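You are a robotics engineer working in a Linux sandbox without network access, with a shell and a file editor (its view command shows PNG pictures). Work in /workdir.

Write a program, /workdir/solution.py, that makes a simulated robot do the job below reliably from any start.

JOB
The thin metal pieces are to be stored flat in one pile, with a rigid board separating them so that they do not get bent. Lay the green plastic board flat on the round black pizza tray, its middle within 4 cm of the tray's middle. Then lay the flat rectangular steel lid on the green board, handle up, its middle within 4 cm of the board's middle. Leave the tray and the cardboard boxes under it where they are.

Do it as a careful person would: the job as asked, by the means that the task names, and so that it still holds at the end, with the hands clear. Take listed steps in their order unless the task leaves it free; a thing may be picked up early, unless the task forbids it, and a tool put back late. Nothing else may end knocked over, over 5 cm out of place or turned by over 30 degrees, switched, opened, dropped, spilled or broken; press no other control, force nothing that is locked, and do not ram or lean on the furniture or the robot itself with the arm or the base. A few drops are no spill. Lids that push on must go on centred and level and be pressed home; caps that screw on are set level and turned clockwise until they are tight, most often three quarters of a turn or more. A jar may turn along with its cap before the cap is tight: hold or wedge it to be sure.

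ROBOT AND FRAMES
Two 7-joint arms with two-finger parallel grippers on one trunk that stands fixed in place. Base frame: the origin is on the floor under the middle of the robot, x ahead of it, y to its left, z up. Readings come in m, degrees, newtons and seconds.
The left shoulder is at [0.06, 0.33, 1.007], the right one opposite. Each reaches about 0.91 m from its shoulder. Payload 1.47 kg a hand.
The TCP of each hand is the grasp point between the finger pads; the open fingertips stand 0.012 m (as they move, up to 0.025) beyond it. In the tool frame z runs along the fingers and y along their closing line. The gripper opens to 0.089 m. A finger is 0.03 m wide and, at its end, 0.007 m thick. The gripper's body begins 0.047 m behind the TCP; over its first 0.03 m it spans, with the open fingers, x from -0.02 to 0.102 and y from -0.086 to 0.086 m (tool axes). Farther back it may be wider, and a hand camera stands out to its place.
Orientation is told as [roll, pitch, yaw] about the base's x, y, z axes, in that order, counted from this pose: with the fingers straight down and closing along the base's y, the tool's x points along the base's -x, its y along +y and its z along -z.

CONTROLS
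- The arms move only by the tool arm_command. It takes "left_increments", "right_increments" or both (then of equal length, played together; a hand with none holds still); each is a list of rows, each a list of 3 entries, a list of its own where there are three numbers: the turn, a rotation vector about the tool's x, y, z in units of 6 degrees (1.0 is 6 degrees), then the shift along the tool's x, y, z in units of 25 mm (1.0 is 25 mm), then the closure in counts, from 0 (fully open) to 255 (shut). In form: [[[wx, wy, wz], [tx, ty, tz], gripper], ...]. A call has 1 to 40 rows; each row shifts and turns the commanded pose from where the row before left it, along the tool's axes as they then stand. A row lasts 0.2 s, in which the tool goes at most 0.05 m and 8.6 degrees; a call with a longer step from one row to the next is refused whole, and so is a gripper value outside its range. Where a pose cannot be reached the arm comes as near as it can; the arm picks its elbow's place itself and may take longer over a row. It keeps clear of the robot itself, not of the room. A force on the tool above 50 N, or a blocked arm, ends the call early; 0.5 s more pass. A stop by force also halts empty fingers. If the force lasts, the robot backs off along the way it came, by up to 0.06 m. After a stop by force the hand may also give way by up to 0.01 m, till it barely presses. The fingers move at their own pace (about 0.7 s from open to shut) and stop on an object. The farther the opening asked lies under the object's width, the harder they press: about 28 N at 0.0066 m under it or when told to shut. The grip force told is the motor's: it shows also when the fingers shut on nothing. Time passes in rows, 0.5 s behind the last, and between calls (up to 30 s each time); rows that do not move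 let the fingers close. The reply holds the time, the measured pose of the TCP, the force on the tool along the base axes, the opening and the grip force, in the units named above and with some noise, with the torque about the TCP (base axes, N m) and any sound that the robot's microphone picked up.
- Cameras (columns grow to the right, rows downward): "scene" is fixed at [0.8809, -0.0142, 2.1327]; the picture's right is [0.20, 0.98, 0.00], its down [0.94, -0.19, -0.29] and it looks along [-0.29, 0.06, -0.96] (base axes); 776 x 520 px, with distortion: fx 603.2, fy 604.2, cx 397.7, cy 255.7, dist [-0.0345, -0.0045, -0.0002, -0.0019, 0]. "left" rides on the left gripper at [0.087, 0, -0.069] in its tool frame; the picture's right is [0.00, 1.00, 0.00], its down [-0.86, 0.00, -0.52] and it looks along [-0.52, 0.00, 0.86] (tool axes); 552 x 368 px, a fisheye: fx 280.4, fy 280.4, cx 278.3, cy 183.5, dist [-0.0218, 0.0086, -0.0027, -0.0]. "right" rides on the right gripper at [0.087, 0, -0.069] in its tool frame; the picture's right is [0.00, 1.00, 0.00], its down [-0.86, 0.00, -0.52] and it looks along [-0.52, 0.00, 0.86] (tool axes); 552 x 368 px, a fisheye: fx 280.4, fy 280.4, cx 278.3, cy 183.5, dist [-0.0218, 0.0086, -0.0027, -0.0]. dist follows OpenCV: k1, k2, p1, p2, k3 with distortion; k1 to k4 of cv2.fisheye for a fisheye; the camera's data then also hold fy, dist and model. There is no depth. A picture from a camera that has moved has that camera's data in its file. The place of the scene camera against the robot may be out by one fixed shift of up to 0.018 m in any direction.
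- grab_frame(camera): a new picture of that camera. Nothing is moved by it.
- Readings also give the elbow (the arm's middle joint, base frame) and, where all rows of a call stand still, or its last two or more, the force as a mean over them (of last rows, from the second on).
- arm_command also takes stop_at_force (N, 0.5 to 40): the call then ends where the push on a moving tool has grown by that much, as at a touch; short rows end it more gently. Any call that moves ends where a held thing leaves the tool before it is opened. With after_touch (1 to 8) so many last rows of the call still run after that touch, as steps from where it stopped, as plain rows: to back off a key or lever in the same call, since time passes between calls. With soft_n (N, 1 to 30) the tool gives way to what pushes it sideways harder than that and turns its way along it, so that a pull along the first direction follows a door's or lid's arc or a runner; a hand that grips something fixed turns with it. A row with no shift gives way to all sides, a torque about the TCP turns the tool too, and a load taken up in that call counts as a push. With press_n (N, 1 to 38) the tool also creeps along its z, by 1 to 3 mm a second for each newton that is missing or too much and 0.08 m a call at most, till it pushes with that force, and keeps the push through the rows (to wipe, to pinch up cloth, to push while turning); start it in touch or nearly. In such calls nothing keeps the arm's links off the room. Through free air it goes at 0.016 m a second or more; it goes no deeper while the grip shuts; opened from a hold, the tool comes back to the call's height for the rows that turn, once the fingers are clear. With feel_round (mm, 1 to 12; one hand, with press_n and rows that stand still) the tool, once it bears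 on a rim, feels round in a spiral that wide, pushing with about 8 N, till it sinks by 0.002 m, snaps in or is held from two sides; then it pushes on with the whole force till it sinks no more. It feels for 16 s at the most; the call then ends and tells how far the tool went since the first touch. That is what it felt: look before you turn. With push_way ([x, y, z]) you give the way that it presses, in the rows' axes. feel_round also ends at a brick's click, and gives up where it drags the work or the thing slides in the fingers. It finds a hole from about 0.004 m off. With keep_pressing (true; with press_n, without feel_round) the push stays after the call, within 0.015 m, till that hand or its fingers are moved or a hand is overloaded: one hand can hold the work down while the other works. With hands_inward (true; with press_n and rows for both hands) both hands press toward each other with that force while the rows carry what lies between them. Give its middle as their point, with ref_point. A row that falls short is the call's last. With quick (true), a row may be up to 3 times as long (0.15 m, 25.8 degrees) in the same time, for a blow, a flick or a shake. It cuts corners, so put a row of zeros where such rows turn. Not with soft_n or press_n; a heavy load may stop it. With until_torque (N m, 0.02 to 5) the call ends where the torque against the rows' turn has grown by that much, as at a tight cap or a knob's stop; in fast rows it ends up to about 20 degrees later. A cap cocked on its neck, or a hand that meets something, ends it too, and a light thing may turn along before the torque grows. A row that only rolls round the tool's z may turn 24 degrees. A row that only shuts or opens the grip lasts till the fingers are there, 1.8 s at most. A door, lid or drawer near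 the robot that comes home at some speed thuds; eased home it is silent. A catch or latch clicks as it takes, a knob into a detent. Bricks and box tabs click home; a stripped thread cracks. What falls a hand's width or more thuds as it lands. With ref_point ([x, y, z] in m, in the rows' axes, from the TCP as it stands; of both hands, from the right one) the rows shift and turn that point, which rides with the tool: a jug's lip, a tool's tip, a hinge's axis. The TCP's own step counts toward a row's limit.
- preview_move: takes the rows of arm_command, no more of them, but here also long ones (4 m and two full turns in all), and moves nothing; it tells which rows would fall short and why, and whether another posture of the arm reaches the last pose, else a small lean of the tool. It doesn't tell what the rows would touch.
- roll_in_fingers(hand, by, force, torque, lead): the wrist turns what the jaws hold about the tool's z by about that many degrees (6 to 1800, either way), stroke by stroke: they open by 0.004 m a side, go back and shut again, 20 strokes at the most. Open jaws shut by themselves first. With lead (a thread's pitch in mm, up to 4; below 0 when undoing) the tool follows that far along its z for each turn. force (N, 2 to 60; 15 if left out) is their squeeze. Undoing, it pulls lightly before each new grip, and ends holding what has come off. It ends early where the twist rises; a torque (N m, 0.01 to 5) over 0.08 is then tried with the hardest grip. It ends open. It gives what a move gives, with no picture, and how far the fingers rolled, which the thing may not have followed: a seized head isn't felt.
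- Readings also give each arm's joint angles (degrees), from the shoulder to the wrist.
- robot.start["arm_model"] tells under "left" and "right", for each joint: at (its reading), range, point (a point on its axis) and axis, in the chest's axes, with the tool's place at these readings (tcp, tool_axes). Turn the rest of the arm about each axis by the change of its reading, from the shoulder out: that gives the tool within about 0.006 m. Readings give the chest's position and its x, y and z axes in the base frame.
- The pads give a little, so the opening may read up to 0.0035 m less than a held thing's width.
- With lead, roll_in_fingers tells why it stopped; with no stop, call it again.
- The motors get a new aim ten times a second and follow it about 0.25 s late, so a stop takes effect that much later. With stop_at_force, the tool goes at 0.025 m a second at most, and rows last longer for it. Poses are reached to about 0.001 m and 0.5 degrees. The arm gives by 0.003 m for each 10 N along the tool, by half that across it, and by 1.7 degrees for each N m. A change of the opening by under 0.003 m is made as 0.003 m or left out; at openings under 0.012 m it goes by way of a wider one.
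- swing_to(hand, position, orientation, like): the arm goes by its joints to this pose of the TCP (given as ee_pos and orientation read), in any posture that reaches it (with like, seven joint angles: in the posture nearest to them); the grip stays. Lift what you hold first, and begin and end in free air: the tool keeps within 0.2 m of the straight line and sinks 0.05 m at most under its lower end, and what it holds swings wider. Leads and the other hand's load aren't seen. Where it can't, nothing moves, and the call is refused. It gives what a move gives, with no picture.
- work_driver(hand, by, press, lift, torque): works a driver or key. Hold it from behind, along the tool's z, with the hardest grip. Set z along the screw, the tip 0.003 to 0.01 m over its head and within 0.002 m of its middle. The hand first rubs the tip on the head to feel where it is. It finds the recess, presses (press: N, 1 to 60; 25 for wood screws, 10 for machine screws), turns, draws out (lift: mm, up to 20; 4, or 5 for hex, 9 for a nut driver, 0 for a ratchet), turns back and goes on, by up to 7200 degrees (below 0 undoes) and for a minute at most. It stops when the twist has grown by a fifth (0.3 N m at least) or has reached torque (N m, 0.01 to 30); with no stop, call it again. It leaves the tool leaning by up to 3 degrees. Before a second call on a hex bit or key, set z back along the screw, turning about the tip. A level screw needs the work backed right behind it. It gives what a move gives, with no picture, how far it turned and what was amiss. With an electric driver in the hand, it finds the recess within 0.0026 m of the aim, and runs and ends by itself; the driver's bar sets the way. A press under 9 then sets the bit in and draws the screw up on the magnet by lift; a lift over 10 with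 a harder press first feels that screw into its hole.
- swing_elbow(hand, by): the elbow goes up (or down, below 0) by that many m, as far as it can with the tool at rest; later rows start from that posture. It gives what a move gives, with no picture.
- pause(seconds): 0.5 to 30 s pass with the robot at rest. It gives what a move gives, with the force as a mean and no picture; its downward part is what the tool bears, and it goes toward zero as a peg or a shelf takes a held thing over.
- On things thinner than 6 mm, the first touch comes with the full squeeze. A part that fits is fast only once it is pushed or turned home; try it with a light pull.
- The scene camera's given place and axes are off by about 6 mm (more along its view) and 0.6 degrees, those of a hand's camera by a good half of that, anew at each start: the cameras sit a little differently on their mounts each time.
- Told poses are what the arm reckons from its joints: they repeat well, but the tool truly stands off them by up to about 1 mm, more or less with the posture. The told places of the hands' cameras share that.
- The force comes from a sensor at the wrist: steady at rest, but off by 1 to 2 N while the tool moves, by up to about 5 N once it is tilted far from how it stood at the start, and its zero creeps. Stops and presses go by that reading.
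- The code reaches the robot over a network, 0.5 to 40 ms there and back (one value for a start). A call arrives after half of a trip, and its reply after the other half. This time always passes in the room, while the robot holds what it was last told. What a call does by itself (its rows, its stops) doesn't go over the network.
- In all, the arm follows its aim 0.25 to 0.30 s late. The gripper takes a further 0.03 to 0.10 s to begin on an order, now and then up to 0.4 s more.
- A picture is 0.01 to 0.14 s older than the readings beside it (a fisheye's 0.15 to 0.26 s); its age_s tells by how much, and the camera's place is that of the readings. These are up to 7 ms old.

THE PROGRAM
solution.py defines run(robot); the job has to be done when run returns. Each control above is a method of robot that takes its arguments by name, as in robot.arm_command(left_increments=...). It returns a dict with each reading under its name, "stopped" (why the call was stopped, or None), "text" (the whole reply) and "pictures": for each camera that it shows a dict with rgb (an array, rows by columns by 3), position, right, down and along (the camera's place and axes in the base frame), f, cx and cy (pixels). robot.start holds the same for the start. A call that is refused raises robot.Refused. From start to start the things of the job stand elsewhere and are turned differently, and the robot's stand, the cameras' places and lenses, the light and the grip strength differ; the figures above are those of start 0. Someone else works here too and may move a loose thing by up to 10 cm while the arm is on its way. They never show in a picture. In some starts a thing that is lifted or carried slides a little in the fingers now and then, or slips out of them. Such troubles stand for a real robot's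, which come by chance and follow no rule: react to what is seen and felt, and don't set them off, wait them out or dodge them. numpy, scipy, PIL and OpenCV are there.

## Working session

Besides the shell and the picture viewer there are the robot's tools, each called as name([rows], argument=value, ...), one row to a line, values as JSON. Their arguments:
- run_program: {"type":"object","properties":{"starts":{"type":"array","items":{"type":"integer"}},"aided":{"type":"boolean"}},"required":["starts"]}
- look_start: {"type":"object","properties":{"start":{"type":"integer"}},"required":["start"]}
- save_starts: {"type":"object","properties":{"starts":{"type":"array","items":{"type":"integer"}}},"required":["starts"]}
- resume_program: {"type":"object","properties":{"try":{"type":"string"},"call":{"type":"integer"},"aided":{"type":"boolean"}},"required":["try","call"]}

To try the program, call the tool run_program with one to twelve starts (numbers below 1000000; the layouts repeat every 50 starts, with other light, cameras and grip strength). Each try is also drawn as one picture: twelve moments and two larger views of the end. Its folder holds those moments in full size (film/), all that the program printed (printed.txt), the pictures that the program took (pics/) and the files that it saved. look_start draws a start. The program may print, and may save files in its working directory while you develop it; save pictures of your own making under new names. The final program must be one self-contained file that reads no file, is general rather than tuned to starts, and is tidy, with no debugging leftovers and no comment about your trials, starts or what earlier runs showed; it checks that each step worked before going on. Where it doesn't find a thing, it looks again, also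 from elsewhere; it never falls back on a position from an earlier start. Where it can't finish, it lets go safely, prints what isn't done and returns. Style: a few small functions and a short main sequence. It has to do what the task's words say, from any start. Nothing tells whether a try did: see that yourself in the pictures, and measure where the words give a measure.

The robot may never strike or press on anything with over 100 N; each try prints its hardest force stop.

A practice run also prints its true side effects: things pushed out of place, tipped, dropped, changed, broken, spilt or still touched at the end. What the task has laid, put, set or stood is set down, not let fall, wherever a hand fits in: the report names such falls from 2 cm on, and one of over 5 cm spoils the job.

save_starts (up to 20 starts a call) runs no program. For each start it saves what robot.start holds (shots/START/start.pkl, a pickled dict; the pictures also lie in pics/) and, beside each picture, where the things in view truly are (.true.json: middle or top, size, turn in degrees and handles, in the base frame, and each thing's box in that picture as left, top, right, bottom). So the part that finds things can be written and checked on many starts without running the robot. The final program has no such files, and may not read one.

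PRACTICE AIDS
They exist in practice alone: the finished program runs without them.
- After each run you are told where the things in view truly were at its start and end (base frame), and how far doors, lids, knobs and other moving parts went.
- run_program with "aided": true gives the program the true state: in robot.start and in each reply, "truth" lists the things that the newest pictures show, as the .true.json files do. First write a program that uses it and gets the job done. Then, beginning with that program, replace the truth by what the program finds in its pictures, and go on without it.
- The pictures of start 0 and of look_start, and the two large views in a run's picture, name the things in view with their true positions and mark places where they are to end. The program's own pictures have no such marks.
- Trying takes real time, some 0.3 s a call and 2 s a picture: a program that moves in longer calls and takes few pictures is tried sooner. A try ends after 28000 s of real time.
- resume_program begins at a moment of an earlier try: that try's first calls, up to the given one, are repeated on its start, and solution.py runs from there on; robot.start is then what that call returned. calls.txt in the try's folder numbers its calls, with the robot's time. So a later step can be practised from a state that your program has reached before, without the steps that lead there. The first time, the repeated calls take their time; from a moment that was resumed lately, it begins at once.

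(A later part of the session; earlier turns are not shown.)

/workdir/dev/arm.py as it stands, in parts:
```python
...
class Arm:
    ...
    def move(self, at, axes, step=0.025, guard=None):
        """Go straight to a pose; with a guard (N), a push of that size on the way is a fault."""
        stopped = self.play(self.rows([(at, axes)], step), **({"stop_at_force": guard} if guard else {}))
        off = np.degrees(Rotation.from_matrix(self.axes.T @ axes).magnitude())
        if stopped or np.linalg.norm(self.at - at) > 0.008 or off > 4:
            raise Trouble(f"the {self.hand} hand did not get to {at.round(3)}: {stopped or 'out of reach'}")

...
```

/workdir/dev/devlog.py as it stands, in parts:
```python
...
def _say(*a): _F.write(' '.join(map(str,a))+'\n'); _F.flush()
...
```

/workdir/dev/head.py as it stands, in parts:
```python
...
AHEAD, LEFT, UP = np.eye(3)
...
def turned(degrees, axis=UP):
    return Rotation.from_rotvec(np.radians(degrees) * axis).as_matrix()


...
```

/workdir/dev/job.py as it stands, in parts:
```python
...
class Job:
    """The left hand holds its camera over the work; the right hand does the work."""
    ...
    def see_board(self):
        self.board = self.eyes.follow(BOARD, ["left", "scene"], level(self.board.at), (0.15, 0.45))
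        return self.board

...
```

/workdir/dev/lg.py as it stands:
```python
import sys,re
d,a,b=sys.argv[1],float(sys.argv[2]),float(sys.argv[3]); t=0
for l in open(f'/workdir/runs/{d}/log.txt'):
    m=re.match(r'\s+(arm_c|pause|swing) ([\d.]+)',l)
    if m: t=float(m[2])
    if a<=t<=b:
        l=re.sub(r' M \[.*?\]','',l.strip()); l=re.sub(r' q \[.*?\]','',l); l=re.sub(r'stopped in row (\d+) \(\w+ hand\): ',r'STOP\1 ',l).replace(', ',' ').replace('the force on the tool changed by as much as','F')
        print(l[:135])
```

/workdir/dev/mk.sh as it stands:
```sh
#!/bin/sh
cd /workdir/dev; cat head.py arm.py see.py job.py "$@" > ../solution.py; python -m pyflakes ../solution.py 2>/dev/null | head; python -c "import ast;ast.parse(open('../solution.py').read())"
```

run_program(starts=[60,54,73,75,62,63,56,53,78,51], aided=true)

```text
start 60: the program ran to its end; ended at 175 s after 110 calls; force stops 0; side effects: none; picture: runs/018_start60/film.png
truly, at the start (base frame, m): prep board middle [0.58, 0.347, 0.989], turned 91.0 degrees; pizza tray middle [0.62, -0.01, 0.969], turned 90.0 degrees; pan lid middle [0.558, -0.303, 0.898], turned -90.0 degrees; pizza box middle [0.62, -0.01, 0.94], turned 90.0 degrees; pizza box middle [0.62, -0.01, 0.9], turned 90.0 degrees
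truly, at the end (base frame, m): prep board middle [0.621, -0.007, 0.986], turned 90.0 degrees; pizza tray middle [0.622, -0.01, 0.969], turned 90.0 degrees; pan lid middle [0.626, -0.015, 1.013], turned 0.0 degrees; pizza box middle [0.621, -0.01, 0.94], turned 90.0 degrees; pizza box middle [0.62, -0.01, 0.9], turned 90.0 degrees; small steel pan middle [0.588, 0.35, 0.93], turned 90.0 degrees; cup drawer middle [0.563, 0.07, 0.734], slid to 0.0 (shut 0.0, open 0.32); water urn tap lever middle [0.765, -0.32, 1.053], turned to 0.0 degrees (shut 0.0, open 60.0); water urn heat dial middle [0.812, -0.26, 0.931], turned to 180.0 degrees (shut 180.0, open 0.0)
truly, parts that move: cup drawer slides from 0 (shut) to 320 (open) mm: 0 at the start, 0 to 0 on the way, 0 at the end; label printer print button slides from 0 (shut) to 4 (open) mm: -0 at the start, -0 to -0 on the way, -0 at the end; label printer roll cover turns from 0 (shut) to 100 (open) degrees: 0 at the start, 0 to 0 on the way, 0 at the end; water urn tap lever turns from 0 (shut) to 60 (open) degrees: 0 at the start, 0 to 0 on the way, 0 at the end; water urn heat dial turns from 180 (shut) to 0 (open) degrees: 180 at the start, 180 to 180 on the way, 180 at the end; garnish drawer slides from 0 (shut) to 320 (open) mm: 0 at the start, 0 to 0 on the way, 0 at the end
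carry_lid: the fingers closed to 0.0000 m, not to 0.008 m
The board lies on the tray and the lid on the board.

start 54: the program ran to its end; ended at 147 s after 91 calls; force stops 0; side effects: none; picture: runs/018_start54/film.png
truly, at the start (base frame, m): prep board middle [0.581, 0.297, 0.989], turned 91.0 degrees; pizza tray middle [0.62, -0.06, 0.969], turned 90.0 degrees; pan lid middle [0.613, -0.417, 0.898], turned 11.0 degrees; pizza box middle [0.62, -0.06, 0.94], turned 90.0 degrees; pizza box middle [0.62, -0.06, 0.9], turned 90.0 degrees
truly, at the end (base frame, m): prep board middle [0.62, -0.059, 0.986], turned 90.0 degrees; pizza tray middle [0.622, -0.06, 0.969], turned 90.0 degrees; pan lid middle [0.623, -0.063, 1.013], turned -1.0 degrees; pizza box middle [0.621, -0.06, 0.94], turned 90.0 degrees; pizza box middle [0.62, -0.06, 0.9], turned 90.0 degrees; water urn tap lever middle [0.765, -0.37, 1.053], turned to 0.0 degrees (shut 0.0, open 60.0); cup drawer middle [0.563, 0.02, 0.734], slid to 0.0 (shut 0.0, open 0.32); small steel pan middle [0.588, 0.3, 0.93], turned 90.0 degrees; water urn heat dial middle [0.812, -0.31, 0.931], turned to 180.0 degrees (shut 180.0, open 0.0)
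truly, parts that move: cup drawer slides from 0 (shut) to 320 (open) mm: 0 at the start, 0 to 0 on the way, 0 at the end; label printer roll cover turns from 0 (shut) to 100 (open) degrees: 0 at the start, 0 to 0 on the way, 0 at the end; label scale tare button slides from 0 (shut) to 2 (open) mm: -0 at the start, -0 to -0 on the way, -0 at the end; ramekin drawer slides from 0 (shut) to 320 (open) mm: 0 at the start, 0 to 0 on the way, 0 at the end; label printer print button slides from 0 (shut) to 4 (open) mm: -0 at the start, -0 to -0 on the way, -0 at the end; water urn tap lever turns from 0 (shut) to 60 (open) degrees: 0 at the start, 0 to 0 on the way, 0 at the end; water urn heat dial turns from 180 (shut) to 0 (open) degrees: 180 at the start, 180 to 180 on the way, 180 at the end; garnish drawer slides from 0 (shut) to 320 (open) mm: 0 at the start, 0 to 0 on the way, 0 at the end
The board lies on the tray and the lid on the board.

start 73: the program ran to its end; ended at 179 s after 115 calls; force stops 0; side effects: none; picture: runs/018_start73/film.png
truly, at the start (base frame, m): prep board middle [0.581, 0.297, 0.989], turned 91.0 degrees; pizza tray middle [0.62, -0.06, 0.969], turned 90.0 degrees; pan lid middle [0.579, -0.441, 0.898], turned -1.0 degrees; pizza box middle [0.62, -0.06, 0.94], turned 90.0 degrees
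truly, at the end (base frame, m): prep board middle [0.624, -0.053, 0.986], turned 90.0 degrees; pizza tray middle [0.621, -0.06, 0.969], turned 90.0 degrees; pan lid middle [0.631, -0.06, 1.013], turned 0.0 degrees; pizza box middle [0.621, -0.06, 0.94], turned 90.0 degrees; pizza box middle [0.62, -0.06, 0.9], turned 90.0 degrees; small steel pan middle [0.588, 0.3, 0.93], turned 90.0 degrees; cup drawer middle [0.563, 0.02, 0.734], slid to 0.0 (shut 0.0, open 0.32); water urn tap lever middle [0.765, -0.37, 1.053], turned to 0.0 degrees (shut 0.0, open 60.0); label printer print button middle [0.703, 0.4, 0.955], slid to -0.0 (shut 0.0, open 0.004); water urn heat dial middle [0.812, -0.31, 0.931], turned to 180.0 degrees (shut 180.0, open 0.0)
truly, parts that move: cup drawer slides from 0 (shut) to 320 (open) mm: 0 at the start, 0 to 0 on the way, 0 at the end; label printer roll cover turns from 0 (shut) to 100 (open) degrees: 0 at the start, 0 to 0 on the way, 0 at the end; label scale tare button slides from 0 (shut) to 2 (open) mm: -0 at the start, -0 to -0 on the way, -0 at the end; ramekin drawer slides from 0 (shut) to 320 (open) mm: 0 at the start, 0 to 0 on the way, 0 at the end; label printer print button slides from 0 (shut) to 4 (open) mm: -0 at the start, -0 to -0 on the way, -0 at the end; water urn tap lever turns from 0 (shut) to 60 (open) degrees: 0 at the start, 0 to 0 on the way, 0 at the end; water urn heat dial turns from 180 (shut) to 0 (open) degrees: 180 at the start, 180 to 180 on the way, 180 at the end; garnish drawer slides from 0 (shut) to 320 (open) mm: 0 at the start, 0 to 0 on the way, 0 at the end
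carry_lid: the right hand did not get to [ 0.543 -0.057  1.06 ]: stopped in row 32 (right hand): the held thing left the tool; the commanded pose is n
The board lies on the tray and the lid on the board.

start 75: the program ran to its end; ended at 142 s after 91 calls; force stops 0; side effects: none; picture: runs/018_start75/film.png
truly, at the start (base frame, m): prep board middle [0.581, 0.347, 0.989], turned 91.0 degrees; pizza tray middle [0.62, -0.01, 0.969], turned 90.0 degrees; pan lid middle [0.557, -0.386, 0.898], turned 60.0 degrees; pizza box middle [0.62, -0.01, 0.94], turned 90.0 degrees; pizza box middle [0.62, -0.01, 0.9], turned 90.0 degrees; label scale tare button middle [0.636, 0.74, 0.944], slid to -0.0 (shut 0.0, open 0.002)
truly, at the end (base frame, m): prep board middle [0.615, -0.004, 0.986], turned 90.0 degrees; pizza tray middle [0.622, -0.01, 0.969], turned 90.0 degrees; pan lid middle [0.615, -0.016, 1.013], turned 0.0 degrees; pizza box middle [0.621, -0.01, 0.94], turned 90.0 degrees; pizza box middle [0.62, -0.01, 0.9], turned 90.0 degrees; cup drawer middle [0.563, 0.07, 0.734], slid to 0.0 (shut 0.0, open 0.32); water urn tap lever middle [0.765, -0.32, 1.053], turned to 0.0 degrees (shut 0.0, open 60.0); small steel pan middle [0.588, 0.35, 0.93], turned 90.0 degrees; water urn heat dial middle [0.812, -0.26, 0.931], turned to 180.0 degrees (shut 180.0, open 0.0)
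truly, parts that move: label scale tare button slides from 0 (shut) to 2 (open) mm: -0 at the start, -0 to -0 on the way, -0 at the end; cup drawer slides from 0 (shut) to 320 (open) mm: 0 at the start, 0 to 0 on the way, 0 at the end; label printer print button slides from 0 (shut) to 4 (open) mm: -0 at the start, -0 to -0 on the way, -0 at the end; label printer roll cover turns from 0 (shut) to 100 (open) degrees: 0 at the start, 0 to 0 on the way, 0 at the end; water urn tap lever turns from 0 (shut) to 60 (open) degrees: 0 at the start, 0 to 0 on the way, 0 at the end; water urn heat dial turns from 180 (shut) to 0 (open) degrees: 180 at the start, 180 to 180 on the way, 180 at the end; garnish drawer slides from 0 (shut) to 320 (open) mm: 0 at the start, 0 to 0 on the way, 0 at the end
The board lies on the tray and the lid on the board.

start 62: the program ran to its end; ended at 182 s after 114 calls; force stops 0; side effects: none; picture: runs/018_start62/film.png
truly, at the start (base frame, m): prep board middle [0.63, 0.297, 0.989], turned 91.0 degrees; pizza tray middle [0.67, -0.06, 0.969], turned 90.0 degrees; pan lid middle [0.556, -0.419, 0.898], turned 175.0 degrees; pizza box middle [0.67, -0.06, 0.94], turned 90.0 degrees; label scale tare button middle [0.686, 0.69, 0.944], slid to -0.0 (shut 0.0, open 0.002); pizza box middle [0.67, -0.06, 0.9], turned 90.0 degrees
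truly, at the end (base frame, m): prep board middle [0.671, -0.057, 0.986], turned 90.0 degrees; pizza tray middle [0.672, -0.06, 0.969], turned 90.0 degrees; pan lid middle [0.679, -0.058, 1.013], turned -179.0 degrees; pizza box middle [0.671, -0.06, 0.94], turned 90.0 degrees; pizza box middle [0.67, -0.06, 0.9], turned 90.0 degrees; small steel pan middle [0.638, 0.3, 0.93], turned 90.0 degrees; cup drawer middle [0.613, 0.02, 0.734], slid to 0.0 (shut 0.0, open 0.32)
truly, parts that move: label scale tare button slides from 0 (shut) to 2 (open) mm: -0 at the start, -0 to -0 on the way, -0 at the end; label printer print button slides from 0 (shut) to 4 (open) mm: -0 at the start, -0 to -0 on the way, -0 at the end; cup drawer slides from 0 (shut) to 320 (open) mm: 0 at the start, 0 to 0 on the way, 0 at the end; label printer roll cover turns from 0 (shut) to 100 (open) degrees: 0 at the start, 0 to 0 on the way, 0 at the end; ramekin drawer slides from 0 (shut) to 320 (open) mm: 0 at the start, 0 to 0 on the way, 0 at the end; water urn tap lever turns from 0 (shut) to 60 (open) degrees: 0 at the start, 0 to 0 on the way, 0 at the end; water urn heat dial turns from 180 (shut) to 0 (open) degrees: 180 at the start, 180 to 180 on the way, 180 at the end; garnish drawer slides from 0 (shut) to 320 (open) mm: 0 at the start, 0 to 0 on the way, 0 at the end
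carry_lid: the right hand did not get to [ 0.56  -0.439  1.06 ]: stopped in row 7 (right hand): the held thing left the tool; the commanded pose is no
The board lies on the tray and the lid on the board.

start 63: the program ran to its end; ended at 154 s after 91 calls; force stops 0; side effects: none; picture: runs/018_start63/film.png
truly, at the start (base frame, m): prep board middle [0.63, 0.347, 0.989], turned 91.0 degrees; pizza tray middle [0.67, -0.01, 0.969], turned 90.0 degrees; pan lid middle [0.597, -0.372, 0.898], turned 157.0 degrees
truly, at the end (base frame, m): prep board middle [0.675, -0.004, 0.986], turned 90.0 degrees; pizza tray middle [0.671, -0.01, 0.969], turned 90.0 degrees; pan lid middle [0.688, 0.004, 1.013], turned -179.0 degrees; pizza box middle [0.671, -0.01, 0.94], turned 90.0 degrees; pizza box middle [0.67, -0.01, 0.9], turned 90.0 degrees; small steel pan middle [0.638, 0.35, 0.93], turned 90.0 degrees; cup drawer middle [0.613, 0.07, 0.734], slid to 0.0 (shut 0.0, open 0.32)
truly, parts that move: cup drawer slides from 0 (shut) to 320 (open) mm: 0 at the start, 0 to 0 on the way, 0 at the end; label printer roll cover turns from 0 (shut) to 100 (open) degrees: 0 at the start, 0 to 0 on the way, 0 at the end; label printer print button slides from 0 (shut) to 4 (open) mm: -0 at the start, -0 to -0 on the way, -0 at the end; water urn tap lever turns from 0 (shut) to 60 (open) degrees: 0 at the start, 0 to 0 on the way, 0 at the end; water urn heat dial turns from 180 (shut) to 0 (open) degrees: 180 at the start, 180 to 180 on the way, 180 at the end; garnish drawer slides from 0 (shut) to 320 (open) mm: 0 at the start, 0 to 0 on the way, 0 at the end
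The board lies on the tray and the lid on the board.

start 56: the program ran to its end; ended at 146 s after 91 calls; force stops 0; side effects: none; picture: runs/018_start56/film.png
truly, at the start (base frame, m): prep board middle [0.63, 0.247, 0.989], turned 91.0 degrees; pizza tray middle [0.67, -0.11, 0.969], turned 90.0 degrees; pan lid middle [0.585, -0.486, 0.898], turned -165.0 degrees; pizza box middle [0.67, -0.11, 0.94], turned 90.0 degrees; small steel pan middle [0.638, 0.25, 0.93], turned 90.0 degrees; pizza box middle [0.67, -0.11, 0.9], turned 90.0 degrees
truly, at the end (base frame, m): prep board middle [0.676, -0.105, 0.986], turned 90.0 degrees; pizza tray middle [0.672, -0.11, 0.969], turned 90.0 degrees; pan lid middle [0.685, -0.102, 1.013], turned -179.0 degrees; pizza box middle [0.671, -0.11, 0.94], turned 90.0 degrees; pizza box middle [0.67, -0.11, 0.9], turned 90.0 degrees; small steel pan middle [0.638, 0.25, 0.93], turned 90.0 degrees; cup drawer middle [0.613, -0.03, 0.734], slid to 0.0 (shut 0.0, open 0.32)
truly, parts that move: label printer print button slides from 0 (shut) to 4 (open) mm: -0 at the start, -0 to -0 on the way, -0 at the end; cup drawer slides from 0 (shut) to 320 (open) mm: 0 at the start, 0 to 0 on the way, 0 at the end; label printer roll cover turns from 0 (shut) to 100 (open) degrees: 0 at the start, 0 to 0 on the way, 0 at the end; label scale tare button slides from 0 (shut) to 2 (open) mm: -0 at the start, -0 to -0 on the way, -0 at the end; ramekin drawer slides from 0 (shut) to 320 (open) mm: 0 at the start, 0 to 0 on the way, 0 at the end; water urn tap lever turns from 0 (shut) to 60 (open) degrees: 0 at the start, 0 to 0 on the way, 0 at the end; water urn heat dial turns from 180 (shut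) to 0 (open) degrees: 180 at the start, 180 to 180 on the way, 180 at the end; garnish drawer slides from 0 (shut) to 320 (open) mm: 0 at the start, 0 to 0 on the way, 0 at the end
The board lies on the tray and the lid on the board.

start 53: the program ran to its end; ended at 144 s after 91 calls; force stops 0; side effects: none; picture: runs/018_start53/film.png
truly, at the start (base frame, m): prep board middle [0.68, 0.247, 0.989], turned 91.0 degrees; pizza tray middle [0.72, -0.11, 0.969], turned 90.0 degrees; pan lid middle [0.658, -0.378, 0.898], turned 89.0 degrees; pizza box middle [0.72, -0.11, 0.94], turned 90.0 degrees
truly, at the end (base frame, m): prep board middle [0.723, -0.107, 0.986], turned 90.0 degrees; pizza tray middle [0.722, -0.11, 0.969], turned 90.0 degrees; pan lid middle [0.728, -0.11, 1.013], turned -1.0 degrees; pizza box middle [0.721, -0.11, 0.94], turned 90.0 degrees; pizza box middle [0.72, -0.11, 0.9], turned 90.0 degrees; small steel pan middle [0.688, 0.25, 0.93], turned 90.0 degrees; cup drawer middle [0.663, -0.03, 0.734], slid to 0.0 (shut 0.0, open 0.32)
truly, parts that move: cup drawer slides from 0 (shut) to 320 (open) mm: 0 at the start, 0 to 0 on the way, 0 at the end; label printer roll cover turns from 0 (shut) to 100 (open) degrees: 0 at the start, 0 to 0 on the way, 0 at the end; label scale tare button slides from 0 (shut) to 2 (open) mm: -0 at the start, -0 to -0 on the way, -0 at the end; ramekin drawer slides from 0 (shut) to 320 (open) mm: 0 at the start, 0 to 0 on the way, 0 at the end; label printer print button slides from 0 (shut) to 4 (open) mm: -0 at the start, -0 to -0 on the way, -0 at the end; water urn heat dial turns from 180 (shut) to 0 (open) degrees: 180 at the start, 180 to 180 on the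 way, 180 at the end; water urn tap lever turns from 0 (shut) to 60 (open) degrees: 0 at the start, 0 to 0 on the way, 0 at the end; garnish drawer slides from 0 (shut) to 320 (open) mm: 0 at the start, 0 to 0 on the way, 0 at the end
The board lies on the tray and the lid on the board.

start 78: the program ran to its end; ended at 147 s after 91 calls; force stops 0; side effects: none; picture: runs/018_start78/film.png
truly, at the start (base frame, m): prep board middle [0.68, 0.247, 0.989], turned 91.0 degrees; pizza tray middle [0.72, -0.11, 0.969], turned 90.0 degrees; pan lid middle [0.664, -0.528, 0.898], turned -94.0 degrees
truly, at the end (base frame, m): prep board middle [0.725, -0.106, 0.986], turned 90.0 degrees; pizza tray middle [0.722, -0.11, 0.969], turned 90.0 degrees; pan lid middle [0.735, -0.113, 1.013], turned 0.0 degrees; pizza box middle [0.721, -0.11, 0.94], turned 90.0 degrees; pizza box middle [0.72, -0.11, 0.9], turned 90.0 degrees; small steel pan middle [0.688, 0.25, 0.93], turned 90.0 degrees; cup drawer middle [0.663, -0.03, 0.734], slid to 0.0 (shut 0.0, open 0.32)
truly, parts that move: cup drawer slides from 0 (shut) to 320 (open) mm: 0 at the start, 0 to 0 on the way, 0 at the end; label printer roll cover turns from 0 (shut) to 100 (open) degrees: 0 at the start, 0 to 0 on the way, 0 at the end; label scale tare button slides from 0 (shut) to 2 (open) mm: -0 at the start, -0 to -0 on the way, -0 at the end; ramekin drawer slides from 0 (shut) to 320 (open) mm: 0 at the start, 0 to 0 on the way, 0 at the end; label printer print button slides from 0 (shut) to 4 (open) mm: -0 at the start, -0 to -0 on the way, -0 at the end; water urn heat dial turns from 180 (shut) to 0 (open) degrees: 180 at the start, 180 to 180 on the way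, 180 at the end; water urn tap lever turns from 0 (shut) to 60 (open) degrees: 0 at the start, 0 to 0 on the way, 0 at the end; garnish drawer slides from 0 (shut) to 320 (open) mm: 0 at the start, 0 to 0 on the way, 0 at the end
The board lies on the tray and the lid on the board.

start 51: the program ran to its end; ended at 155 s after 91 calls; force stops 0; side effects: none; picture: runs/018_start51/film.png
truly, at the start (base frame, m): prep board middle [0.681, 0.347, 0.989], turned 91.0 degrees; pizza tray middle [0.72, -0.01, 0.969], turned 90.0 degrees; pan lid middle [0.727, -0.386, 0.898], turned 9.0 degrees; pizza box middle [0.72, -0.01, 0.94], turned 90.0 degrees; pizza box middle [0.72, -0.01, 0.9], turned 90.0 degrees
truly, at the end (base frame, m): prep board middle [0.721, -0.007, 0.986], turned 90.0 degrees; pizza tray middle [0.722, -0.01, 0.969], turned 90.0 degrees; pan lid middle [0.725, -0.009, 1.013], turned 0.0 degrees; pizza box middle [0.721, -0.01, 0.94], turned 90.0 degrees; pizza box middle [0.72, -0.01, 0.9], turned 90.0 degrees; small steel pan middle [0.688, 0.35, 0.93], turned 90.0 degrees; cup drawer middle [0.663, 0.07, 0.734], slid to 0.0 (shut 0.0, open 0.32)
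truly, parts that move: cup drawer slides from 0 (shut) to 320 (open) mm: 0 at the start, 0 to 0 on the way, 0 at the end; label printer print button slides from 0 (shut) to 4 (open) mm: -0 at the start, -0 to -0 on the way, -0 at the end; label printer roll cover turns from 0 (shut) to 100 (open) degrees: 0 at the start, 0 to 0 on the way, 0 at the end; water urn tap lever turns from 0 (shut) to 60 (open) degrees: 0 at the start, 0 to 0 on the way, 0 at the end; water urn heat dial turns from 180 (shut) to 0 (open) degrees: 180 at the start, 180 to 180 on the way, 180 at the end; garnish drawer slides from 0 (shut) to 320 (open) mm: 0 at the start, 0 to 0 on the way, 0 at the end
The board lies on the tray and the lid on the board.
```

```bash
cd /workdir; for s in 60 54 73 75 62 63 56 53 78 51; do echo -n "$s: "; grep -E "see.*board" runs/018_start$s/log.txt | sed -E 's/.*true.* tilt //' | tr '\n' ' '; grep -E "^   (pause|arm_c)" runs/018_start$s/log.txt | awk '{for(i=1;i<=NF;i++) if($i=="gap" && $(i+1)>0.0175 && $(i+1)<0.026 && $(i+2)>10){if($(i+1)>m)m=$(i+1); f=$(i+2)}} END{print "maxgap",m,"force",f}'; done; python dev/lg.py 018_start73 108 185
```

```text
60: 0 0 0 0 0 0 0 0 0 0 1 1 0 0 0 0 0 0 0 maxgap 0.018 force 27.8
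54: 0 0 0 0 0 0 0 0 0 0 2 2 0 0 0 0 0 0 maxgap 0.0179 force 23.7
73: 0 0 0 0 0 0 0 0 0 0 1 1 0 0 0 0 0 0 0 maxgap 0.0179 force 27.7
75: 0 0 0 0 0 0 0 0 0 0 1 1 0 0 0 0 0 0 maxgap 0.0181 force 27.9
62: 0 0 0 0 0 0 0 0 0 0 1 4 0 0 0 0 0 0 0 maxgap 0.02 force 20.4
63: 0 0 0 0 0 0 0 0 0 0 2 1 0 0 0 0 0 0 maxgap 0.0181 force 27.0
56: 0 0 0 0 0 0 0 0 0 0 1 7 0 0 0 0 0 0 maxgap 0.022 force 19.5
53: 0 0 0 0 0 0 0 0 0 0 1 1 0 0 0 0 0 0 maxgap 0.0181 force 24.3
78: 0 0 0 0 0 0 0 0 0 0 1 1 0 0 0 0 0 0 maxgap 0.018 force 28.0
51: 0 0 0 0 0 0 0 0 0 0 1 1 0 0 0 0 0 0 maxgap 0.0178 force 27.8
arm_c 111.8 r [0.575 -0.4428 0.9226] F [0.1 0.0 0.1] gap 0.0448 0.1
arm_c 112.5 r [0.5738 -0.4434 0.9244] F [0.1 0.3 0.1] gap 0.0448 0.1
arm_c 113.7 r [0.5739 -0.4432 0.9245] F [0.1 0.3 0.1] gap 0.0157 0.1
arm_c 116.0 r [0.5784 -0.4428 0.9135] F [0.1 0.2 0.1] gap 0.0157 0.0 STOP9 F was asked; the commanded
arm_c 116.7 r [0.5786 -0.443 0.9155] F [0.0 0.1 -0.1] gap 0.0157 0.0
pause 117.8 r [0.5786 -0.443 0.9153] F [-0.1 0.2 0.1] gap 0.0157 0.0
arm_c 119.0 r [0.5787 -0.443 0.9152] F [0.5 0.2 0.2] gap 0.0077 28.2
arm_c 120.3 r [0.5784 -0.4435 0.9303] F [0.2 0.3 -1.9] gap 0.0077 27.8
pause 121.4 r [0.5785 -0.4433 0.9302] F [0.1 0.2 -1.8] gap 0.0077 28.4
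arm_c 122.8 r [0.543 -0.4323 0.932] F [0.6 -0.3 0.9] gap 0.008 28.4
arm_c 125.5 r [0.5423 -0.433 1.0589] F [0.0 0.2 -2.3] gap 0.008 28.2
arm_c 132.4 r [0.5425 -0.0639 1.0615] F [-0.1 0.3 0.1] gap 0.0 22.5 STOP32 the held thing left the tool; the commanded pose is now the 
PRINT carry_lid: the right hand did not get to [ 0.543 -0.057  1.06 ]: STOP32 the held thing left the tool; the commanded pose is now t
pause 133.5 r [0.5424 -0.0639 1.0614] F [-0.1 0.2 0.1] gap 0.0 22.4
arm_c 135.2 r [0.5004 -0.0647 1.1348] F [0.0 -0.1 0.0] gap 0.0 22.9
see#23 left board 0.49 [0.629 -0.058 0.988] yaw -89 tilt 0 err [5 -5 -7] 0.7 true [0.624 -0.053 0.986] tilt 0
arm_c 136.8 r [0.5005 -0.0641 1.1348] F [0.1 0.1 0.2] gap 0.089 0.1
swing 140.2 r [0.449 -0.4091 1.1889] F [0.1 0.3 0.0] gap 0.089 0.0
see#24 right lid 0.00 [0.523 -0.379 0.87] yaw 87 tilt 0 err [-32 -295 -130] -2.6 true [0.555 -0.084 1.013] tilt 1
see#24 right lid 0.99 [0.557 -0.078 0.994] yaw 89 tilt 0 err [2 6 -6] -0.8 true [0.555 -0.084 1.013] tilt 1
see#24 right lid 0.70 [0.555 -0.12 1.002] yaw 89 tilt 5 err [0 -36 2] -0.7 true [0.555 -0.084 1.013] tilt 1
see#24 right lid 0.72 [0.555 -0.12 1.003] yaw 89 tilt 5 err [0 -36 3] -0.6 true [0.555 -0.084 1.013] tilt 1
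see#24 right lid 0.00 [0.524 -0.387 0.884] yaw 83 tilt 47 err [-31 -303 -116] -6.8 true [0.555 -0.084 1.013] tilt 1
see#24 right lid 0.00 [0.519 -0.355 0.842] yaw 75 tilt 58 err [-36 -271 -158] -14.6 true [0.555 -0.084 1.013] tilt 1
swing 145.7 r [0.4527 -0.0778 1.1445] F [0.1 0.1 0.0] gap 0.089 0.0
arm_c 146.9 r [0.4528 -0.078 1.1445] F [0.2 0.2 0.2] gap 0.0448 0.1
arm_c 148.0 r [0.5042 -0.0778 1.1488] F [0.0 0.3 0.0] gap 0.0448 0.1
see#25 right lid 0.82 [0.561 -0.082 0.998] yaw 89 tilt 0 err [6 2 -2] -1.2 true [0.555 -0.084 1.013] tilt 1
arm_c 149.8 r [0.542 -0.0807 1.0705] F [0.1 0.4 0.1] gap 0.0448 0.1
preview every row is in reach
arm_c 154.3 r [0.5568 -0.081 1.0347] F [-0.1 0.0 0.2] gap 0.0448 0.0
arm_c 155.1 r [0.5555 -0.0816 1.0379] F [0.0 0.1 0.1] gap 0.0448 0.0
arm_c 156.2 r [0.5552 -0.0806 1.0378] F [-0.2 0.4 0.1] gap 0.016 0.0
arm_c 158.2 r [0.5597 -0.0813 1.029] F [-0.2 0.2 1.1] gap 0.0157 0.0 STOP7 F was asked; the commanded
arm_c 158.9 r [0.559 -0.0813 1.0305] F [-0.7 0.2 -0.4] gap 0.016 0.6
pause 160.0 r [0.5591 -0.0812 1.0309] F [-0.5 0.4 -0.2] gap 0.016 0.1
arm_c 161.0 r [0.5592 -0.0812 1.0307] F [0.2 0.5 0.3] gap 0.0077 27.8
arm_c 162.3 r [0.5589 -0.081 1.0457] F [0.0 0.3 -2.1] gap 0.0077 27.6
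pause 163.4 r [0.5589 -0.0812 1.0454] F [-0.1 0.2 -2.0] gap 0.0077 27.6
arm_c 164.2 r [0.5587 -0.0816 1.0453] F [0.1 0.3 -1.9] gap 0.0077 27.9
arm_c 165.1 r [0.5591 -0.082 1.0607] F [0.2 0.2 -2.0] gap 0.0077 28.4
arm_c 166.2 r [0.5594 -0.0569 1.061] F [0.2 0.3 -1.8] gap 0.0077 27.8
arm_c 168.0 r [0.6287 -0.0584 1.0598] F [0.0 0.4 -1.8] gap 0.0077 28.0
arm_c 172.3 r [0.6296 -0.0572 1.0308] F [0.0 0.1 -1.3] gap 0.0077 28.4 STOP19 F was asked; the commanded
pause 173.4 r [0.6289 -0.0579 1.0308] F [-0.1 0.2 -0.4] gap 0.0077 28.4
arm_c 174.3 r [0.6289 -0.0579 1.0309] F [0.1 0.1 0.2] gap 0.0218 0.1
pause 175.4 r [0.6289 -0.0579 1.0308] F [0.2 0.2 0.4] gap 0.0218 0.1
arm_c 178.8 r [0.5002 -0.0592 1.134] F [0.1 0.1 0.1] gap 0.0218 0.0
see#26 left lid 0.65 [0.634 -0.061 0.998] yaw -90 tilt 0 err [3 -1 -2] 0.4 true [0.631 -0.06 1.013] tilt 1
see#27 left board 0.72 [0.626 -0.056 0.994] yaw -90 tilt 0 err [2 -3 -1] 0.4 true [0.624 -0.053 0.986] tilt 0
PRINT The board lies on the tray and the lid on the board.
```

View /workdir/runs/018_start73/film.png

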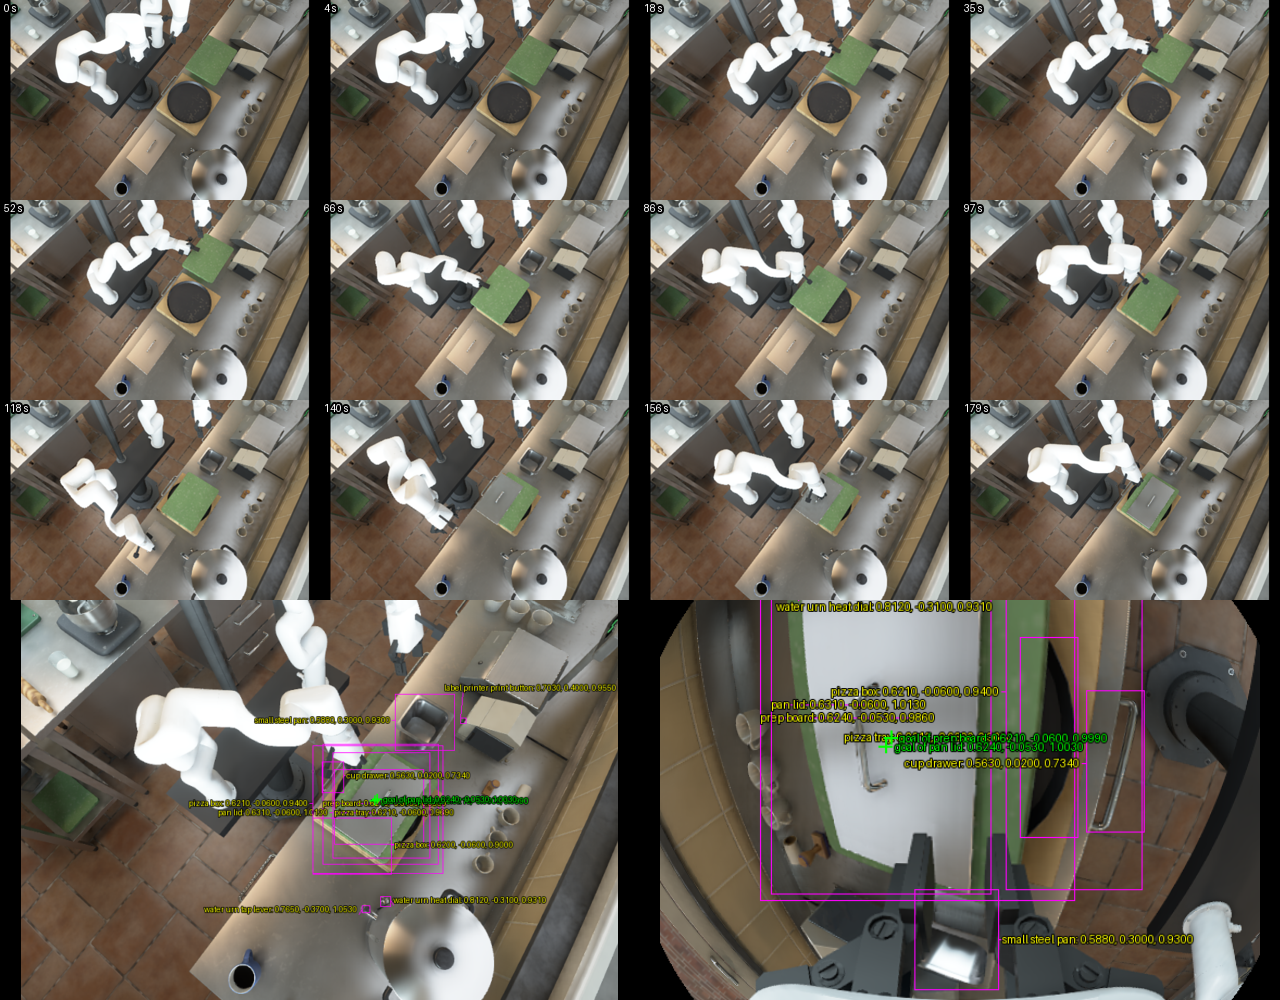

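```bash
cd /workdir; sed -E 's/ q \[[^]]*\]//; s/stopped in row.*/STOP/' runs/018_start56/log.txt | awk '{if($1~/arm_c|pause|swing/)t=$2; if(t>20&&t<82)print}' | cut -c1-150
```

```text
   arm_c 21.2 r [0.5254, 0.2435, 0.9877] F [-0.2, -0.7, 0.1] M [0.01, -0.01, 0.08] gap 0.07 0.1  
   pause 22.3 r [0.5254, 0.2436, 0.988] F [-0.4, -0.5, -0.1] M [0.0, -0.02, 0.06] gap 0.07 0.1  
   arm_c 23.7 r [0.5253, 0.2436, 0.9882] F [-0.9, -0.5, 0.6] M [0.17, -0.01, 0.04] gap 0.018 20.0  
   arm_c 25.0 r [0.5248, 0.2435, 0.9969] F [0.0, -0.4, -7.4] M [0.06, 0.74, -0.03] gap 0.018 20.2  
   pause 26.1 r [0.5252, 0.2432, 0.9975] F [-0.5, -0.9, -8.2] M [0.02, 0.84, 0.07] gap 0.018 19.8  
   arm_c 28.3 r [0.498, 0.2437, 0.9991] F [-0.1, -1.1, -8.2] M [-0.04, 1.01, 0.14] gap 0.0188 20.3  
   arm_c 30.7 r [0.4977, 0.244, 0.9879] F [-0.4, -0.8, -2.9] M [0.12, 0.59, 0.12] gap 0.018 19.6 STOP
   pause 31.8 r [0.4977, 0.244, 0.988] F [-0.1, -0.5, -3.7] M [0.07, 0.3, 0.05] gap 0.018 19.8  
   arm_c 34.0 r [0.4978, 0.244, 0.9869] F [-0.2, -0.7, 0.5] M [-0.01, 0.06, 0.09] gap 0.032 0.0  
   pause 35.1 r [0.4978, 0.244, 0.9869] F [-0.2, -0.4, 0.4] M [-0.01, 0.05, 0.04] gap 0.032 0.2  
   arm_c 38.8 r [0.4247, 0.2387, 1.1358] F [-0.3, -0.6, 0.2] M [0.0, 0.01, 0.07] gap 0.032 0.1  
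      see#9 left board 0.94 [0.609, 0.25, 0.985] yaw -89 tilt 0 err [6, 2, -13] 0.2 true [0.603, 0.248, 0.989] tilt 0
      see#10 left board 0.95 [0.609, 0.25, 0.985] yaw -89 tilt 0 err [6, 2, -13] 0.1 true [0.603, 0.248, 0.989] tilt 0
   swing 40.5 r [0.4388, 0.1442, 1.0977] F [0.0, -0.6, 0.8] M [0.0, 0.1, 0.06] gap 0.032 0.0  
   arm_c 41.6 r [0.4387, 0.1441, 1.0968] F [-0.5, -0.6, 0.2] M [0.0, 0.02, 0.07] gap 0.07 0.0  
      see#11 left board 0.96 [0.609, 0.25, 0.985] yaw -89 tilt 0 err [6, 2, -13] 0.1 true [0.603, 0.248, 0.989] tilt 0
   arm_c 43.4 r [0.4393, 0.1449, 0.9758] F [-0.3, -0.7, 0.3] M [0.0, 0.03, 0.1] gap 0.07 0.1  
   arm_c 48.9 r [0.5137, 0.2455, 0.977] F [-0.3, -0.6, 0.2] M [0.0, 0.02, 0.08] gap 0.07 0.1  
      see#12 left board 0.93 [0.609, 0.25, 0.986] yaw -89 tilt 0 err [6, 2, -12] 0.1 true [0.603, 0.248, 0.989] tilt 0
   arm_c 51.8 r [0.5137, 0.2456, 0.963] F [-0.4, -1.1, 1.6] M [-0.03, 0.05, 0.14] gap 0.07 1.1 STOP
   arm_c 52.9 r [0.5143, 0.2451, 0.989] F [-0.5, -0.6, 0.1] M [-0.01, -0.01, 0.07] gap 0.07 0.1  
   pause 54.0 r [0.5143, 0.2452, 0.989] F [-0.5, -0.6, 0.1] M [-0.01, 0.0, 0.07] gap 0.07 0.0  
   arm_c 55.4 r [0.514, 0.245, 0.9884] F [-0.7, -1.0, 0.1] M [-0.05, 0.05, 0.09] gap 0.018 20.2  
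   arm_c 57.5 r [0.5138, 0.2452, 1.0174] F [-0.5, -0.9, -9.0] M [-0.03, 0.75, 0.09] gap 0.018 20.3  
   pause 58.7 r [0.5137, 0.2452, 1.0172] F [-0.4, -1.1, -8.9] M [-0.03, 0.76, 0.13] gap 0.018 19.9  
      see#13 left tray 0.88 [0.677, -0.11, 0.964] yaw 2 tilt 0 err [7, 0, -14] 0.0 true [0.67, -0.11, 0.969] tilt 0
      see#14 left board 0.93 [0.607, 0.25, 1.013] yaw -89 tilt 0 err [4, 2, -13] 0.2 true [0.603, 0.248, 1.017] tilt 1
   arm_c 66.3 r [0.493, -0.1131, 1.0187] F [-0.4, -0.8, -8.5] M [0.01, 0.9, 0.1] gap 0.022 19.7  
      see#15 left board 0.79 [0.595, -0.118, 0.998] yaw 90 tilt 0 err [3, -3, -19] 0.7 true [0.592, -0.115, 1.008] tilt 7
   arm_c 67.4 r [0.4843, -0.1065, 1.0176] F [-0.4, -0.7, -8.8] M [0.0, 0.86, 0.07] gap 0.022 20.4  
   arm_c 72.0 r [0.484, -0.1056, 0.9858] F [0.0, -0.8, -3.3] M [0.08, 0.57, 0.1] gap 0.018 19.9 STOP
   pause 73.1 r [0.484, -0.1056, 0.9859] F [0.0, -0.6, -3.4] M [0.05, 0.34, 0.09] gap 0.018 19.5  
   arm_c 75.3 r [0.4841, -0.1054, 0.9845] F [-0.1, -0.8, 0.1] M [0.0, -0.01, 0.1] gap 0.032 0.1  
   pause 76.4 r [0.4838, -0.1053, 0.9845] F [-0.5, -0.6, 0.1] M [0.0, -0.01, 0.07] gap 0.032 0.1  
   arm_c 80.1 r [0.4092, -0.1079, 1.1335] F [-0.2, -0.6, 0.2] M [0.0, 0.01, 0.07] gap 0.032 0.1  
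      see#16 left board 0.94 [0.59, -0.109, 0.981] yaw 89 tilt 0 err [7, -3, -14] 0.2 true [0.583, -0.106, 0.986] tilt 0
      see#17 left board 0.95 [0.59, -0.109, 0.981] yaw 89 tilt 0 err [7, -3, -14] 0.3 true [0.583, -0.106, 0.986] tilt 0
```

```bash
cd /workdir; sed -E 's/ q \[[^]]*\]//; s/stopped in row.*/STOP/' runs/018_start62/log.txt | awk '{if($1~/arm_c|pause|swing/)t=$2; if(t>55&&t<82)print}' | cut -c1-150; ls runs/018_start56/pics | head -50
```

```text
   arm_c 55.7 r [0.5085, 0.2823, 0.9901] F [-0.6, 0.2, -0.3] M [0.0, -0.04, -0.05] gap 0.07 0.0  
   pause 56.8 r [0.5084, 0.2823, 0.99] F [-0.6, 0.4, -0.1] M [-0.01, -0.02, -0.09] gap 0.07 0.1  
   arm_c 58.0 r [0.5083, 0.2818, 0.9906] F [-0.8, -0.2, 0.6] M [0.04, -0.04, 0.03] gap 0.018 20.9  
   arm_c 60.3 r [0.5083, 0.2824, 1.019] F [-0.7, 0.3, -8.6] M [-0.15, 0.85, -0.08] gap 0.018 21.0  
   pause 61.4 r [0.5082, 0.2824, 1.0187] F [-0.8, 0.3, -8.7] M [-0.15, 0.85, -0.08] gap 0.018 21.1  
      see#13 left tray 0.71 [0.672, -0.057, 0.973] yaw 3 tilt 0 err [2, 3, -5] 0.0 true [0.67, -0.06, 0.969] tilt 0
      see#14 left board 0.93 [0.603, 0.301, 1.018] yaw -89 tilt 0 err [0, 3, -6] 0.0 true [0.603, 0.298, 1.015] tilt 1
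   arm_c 68.3 r [0.4888, -0.0733, 1.0171] F [-0.5, -0.3, -8.7] M [-0.13, 0.88, -0.02] gap 0.02 20.9  
      see#15 left board 0.95 [0.588, -0.058, 1.011] yaw -89 tilt 0 err [1, 1, -9] 0.7 true [0.587, -0.059, 1.011] tilt 4
   arm_c 70.0 r [0.4838, -0.0709, 1.0182] F [-0.6, 0.4, -9.3] M [-0.12, 0.81, -0.1] gap 0.02 20.2  
   arm_c 74.4 r [0.483, -0.0701, 0.9873] F [-0.9, 0.3, -4.1] M [0.14, 0.57, -0.09] gap 0.018 21.3 STOP
   pause 75.5 r [0.483, -0.0701, 0.9874] F [-0.8, 0.1, -3.7] M [0.06, 0.36, -0.04] gap 0.018 20.4  
   arm_c 77.7 r [0.4826, -0.0711, 0.9852] F [-1.1, 0.3, 0.3] M [-0.02, 0.04, -0.07] gap 0.032 0.0  
   pause 78.8 r [0.4825, -0.0711, 0.9855] F [-0.9, 0.4, 0.2] M [-0.02, 0.03, -0.08] gap 0.032 0.1  
000_left.json
000_left.png
000_right.json
000_right.png
000_scene.json
000_scene.png
001_scene.json
001_scene.png
002_scene.json
002_scene.png
004_left.json
004_left.png
005_left.json
005_left.png
006_scene.json
006_scene.png
007_left.json
007_left.png
008_left.json
008_left.png
012_left.json
012_left.png
016_left.json
016_left.png
032_left.json
032_left.png
033_left.json
033_left.png
037_left.json
037_left.png
041_left.json
041_left.png
049_left.json
049_left.png
050_left.json
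050_left.png
053_left.json
053_left.png
062_left.json
062_left.png
063_left.json
063_left.png
066_left.json
066_left.png
074_left.json
074_left.png
075_left.json
075_left.png
079_right.json
079_right.png
```

```bash
cd /workdir/dev; cat > sway.py <<'E'

# dev: carry the board to and fro for a long time
_tb=Job.take_board
def _t(self,depth,height):
    _tb(self,depth,height)
    if depth<.02: return
    arm=self.arm; p=arm.at; R=arm.axes
    Rt=turned(-_TILT,np.cross(UP,R[:,2]))@R
    arm.move(p,Rt,step=.012)
    for k in range(6):
        arm.move(p-(.3*LEFT if k%2==0 else 0),Rt,step=.012)
        self.board=self.board._replace(at=self.board.at+(.3*LEFT*(-1 if k%2==0 else 1))); b=self.see_board()
        _say('SWAY',k,'gap',arm.gap,'hold',round((b.at-arm.at)@R[:,2],4))
        if arm.gap>.024: break
    raise SystemExit
Job.take_board=_t
def run(robot,_r=run):
    try: _r(robot)
    except SystemExit: pass
E
echo "_TILT=0" > tilt.py; ./mk.sh devlog.py sway.py tilt.py
```

```text
(no output)
```

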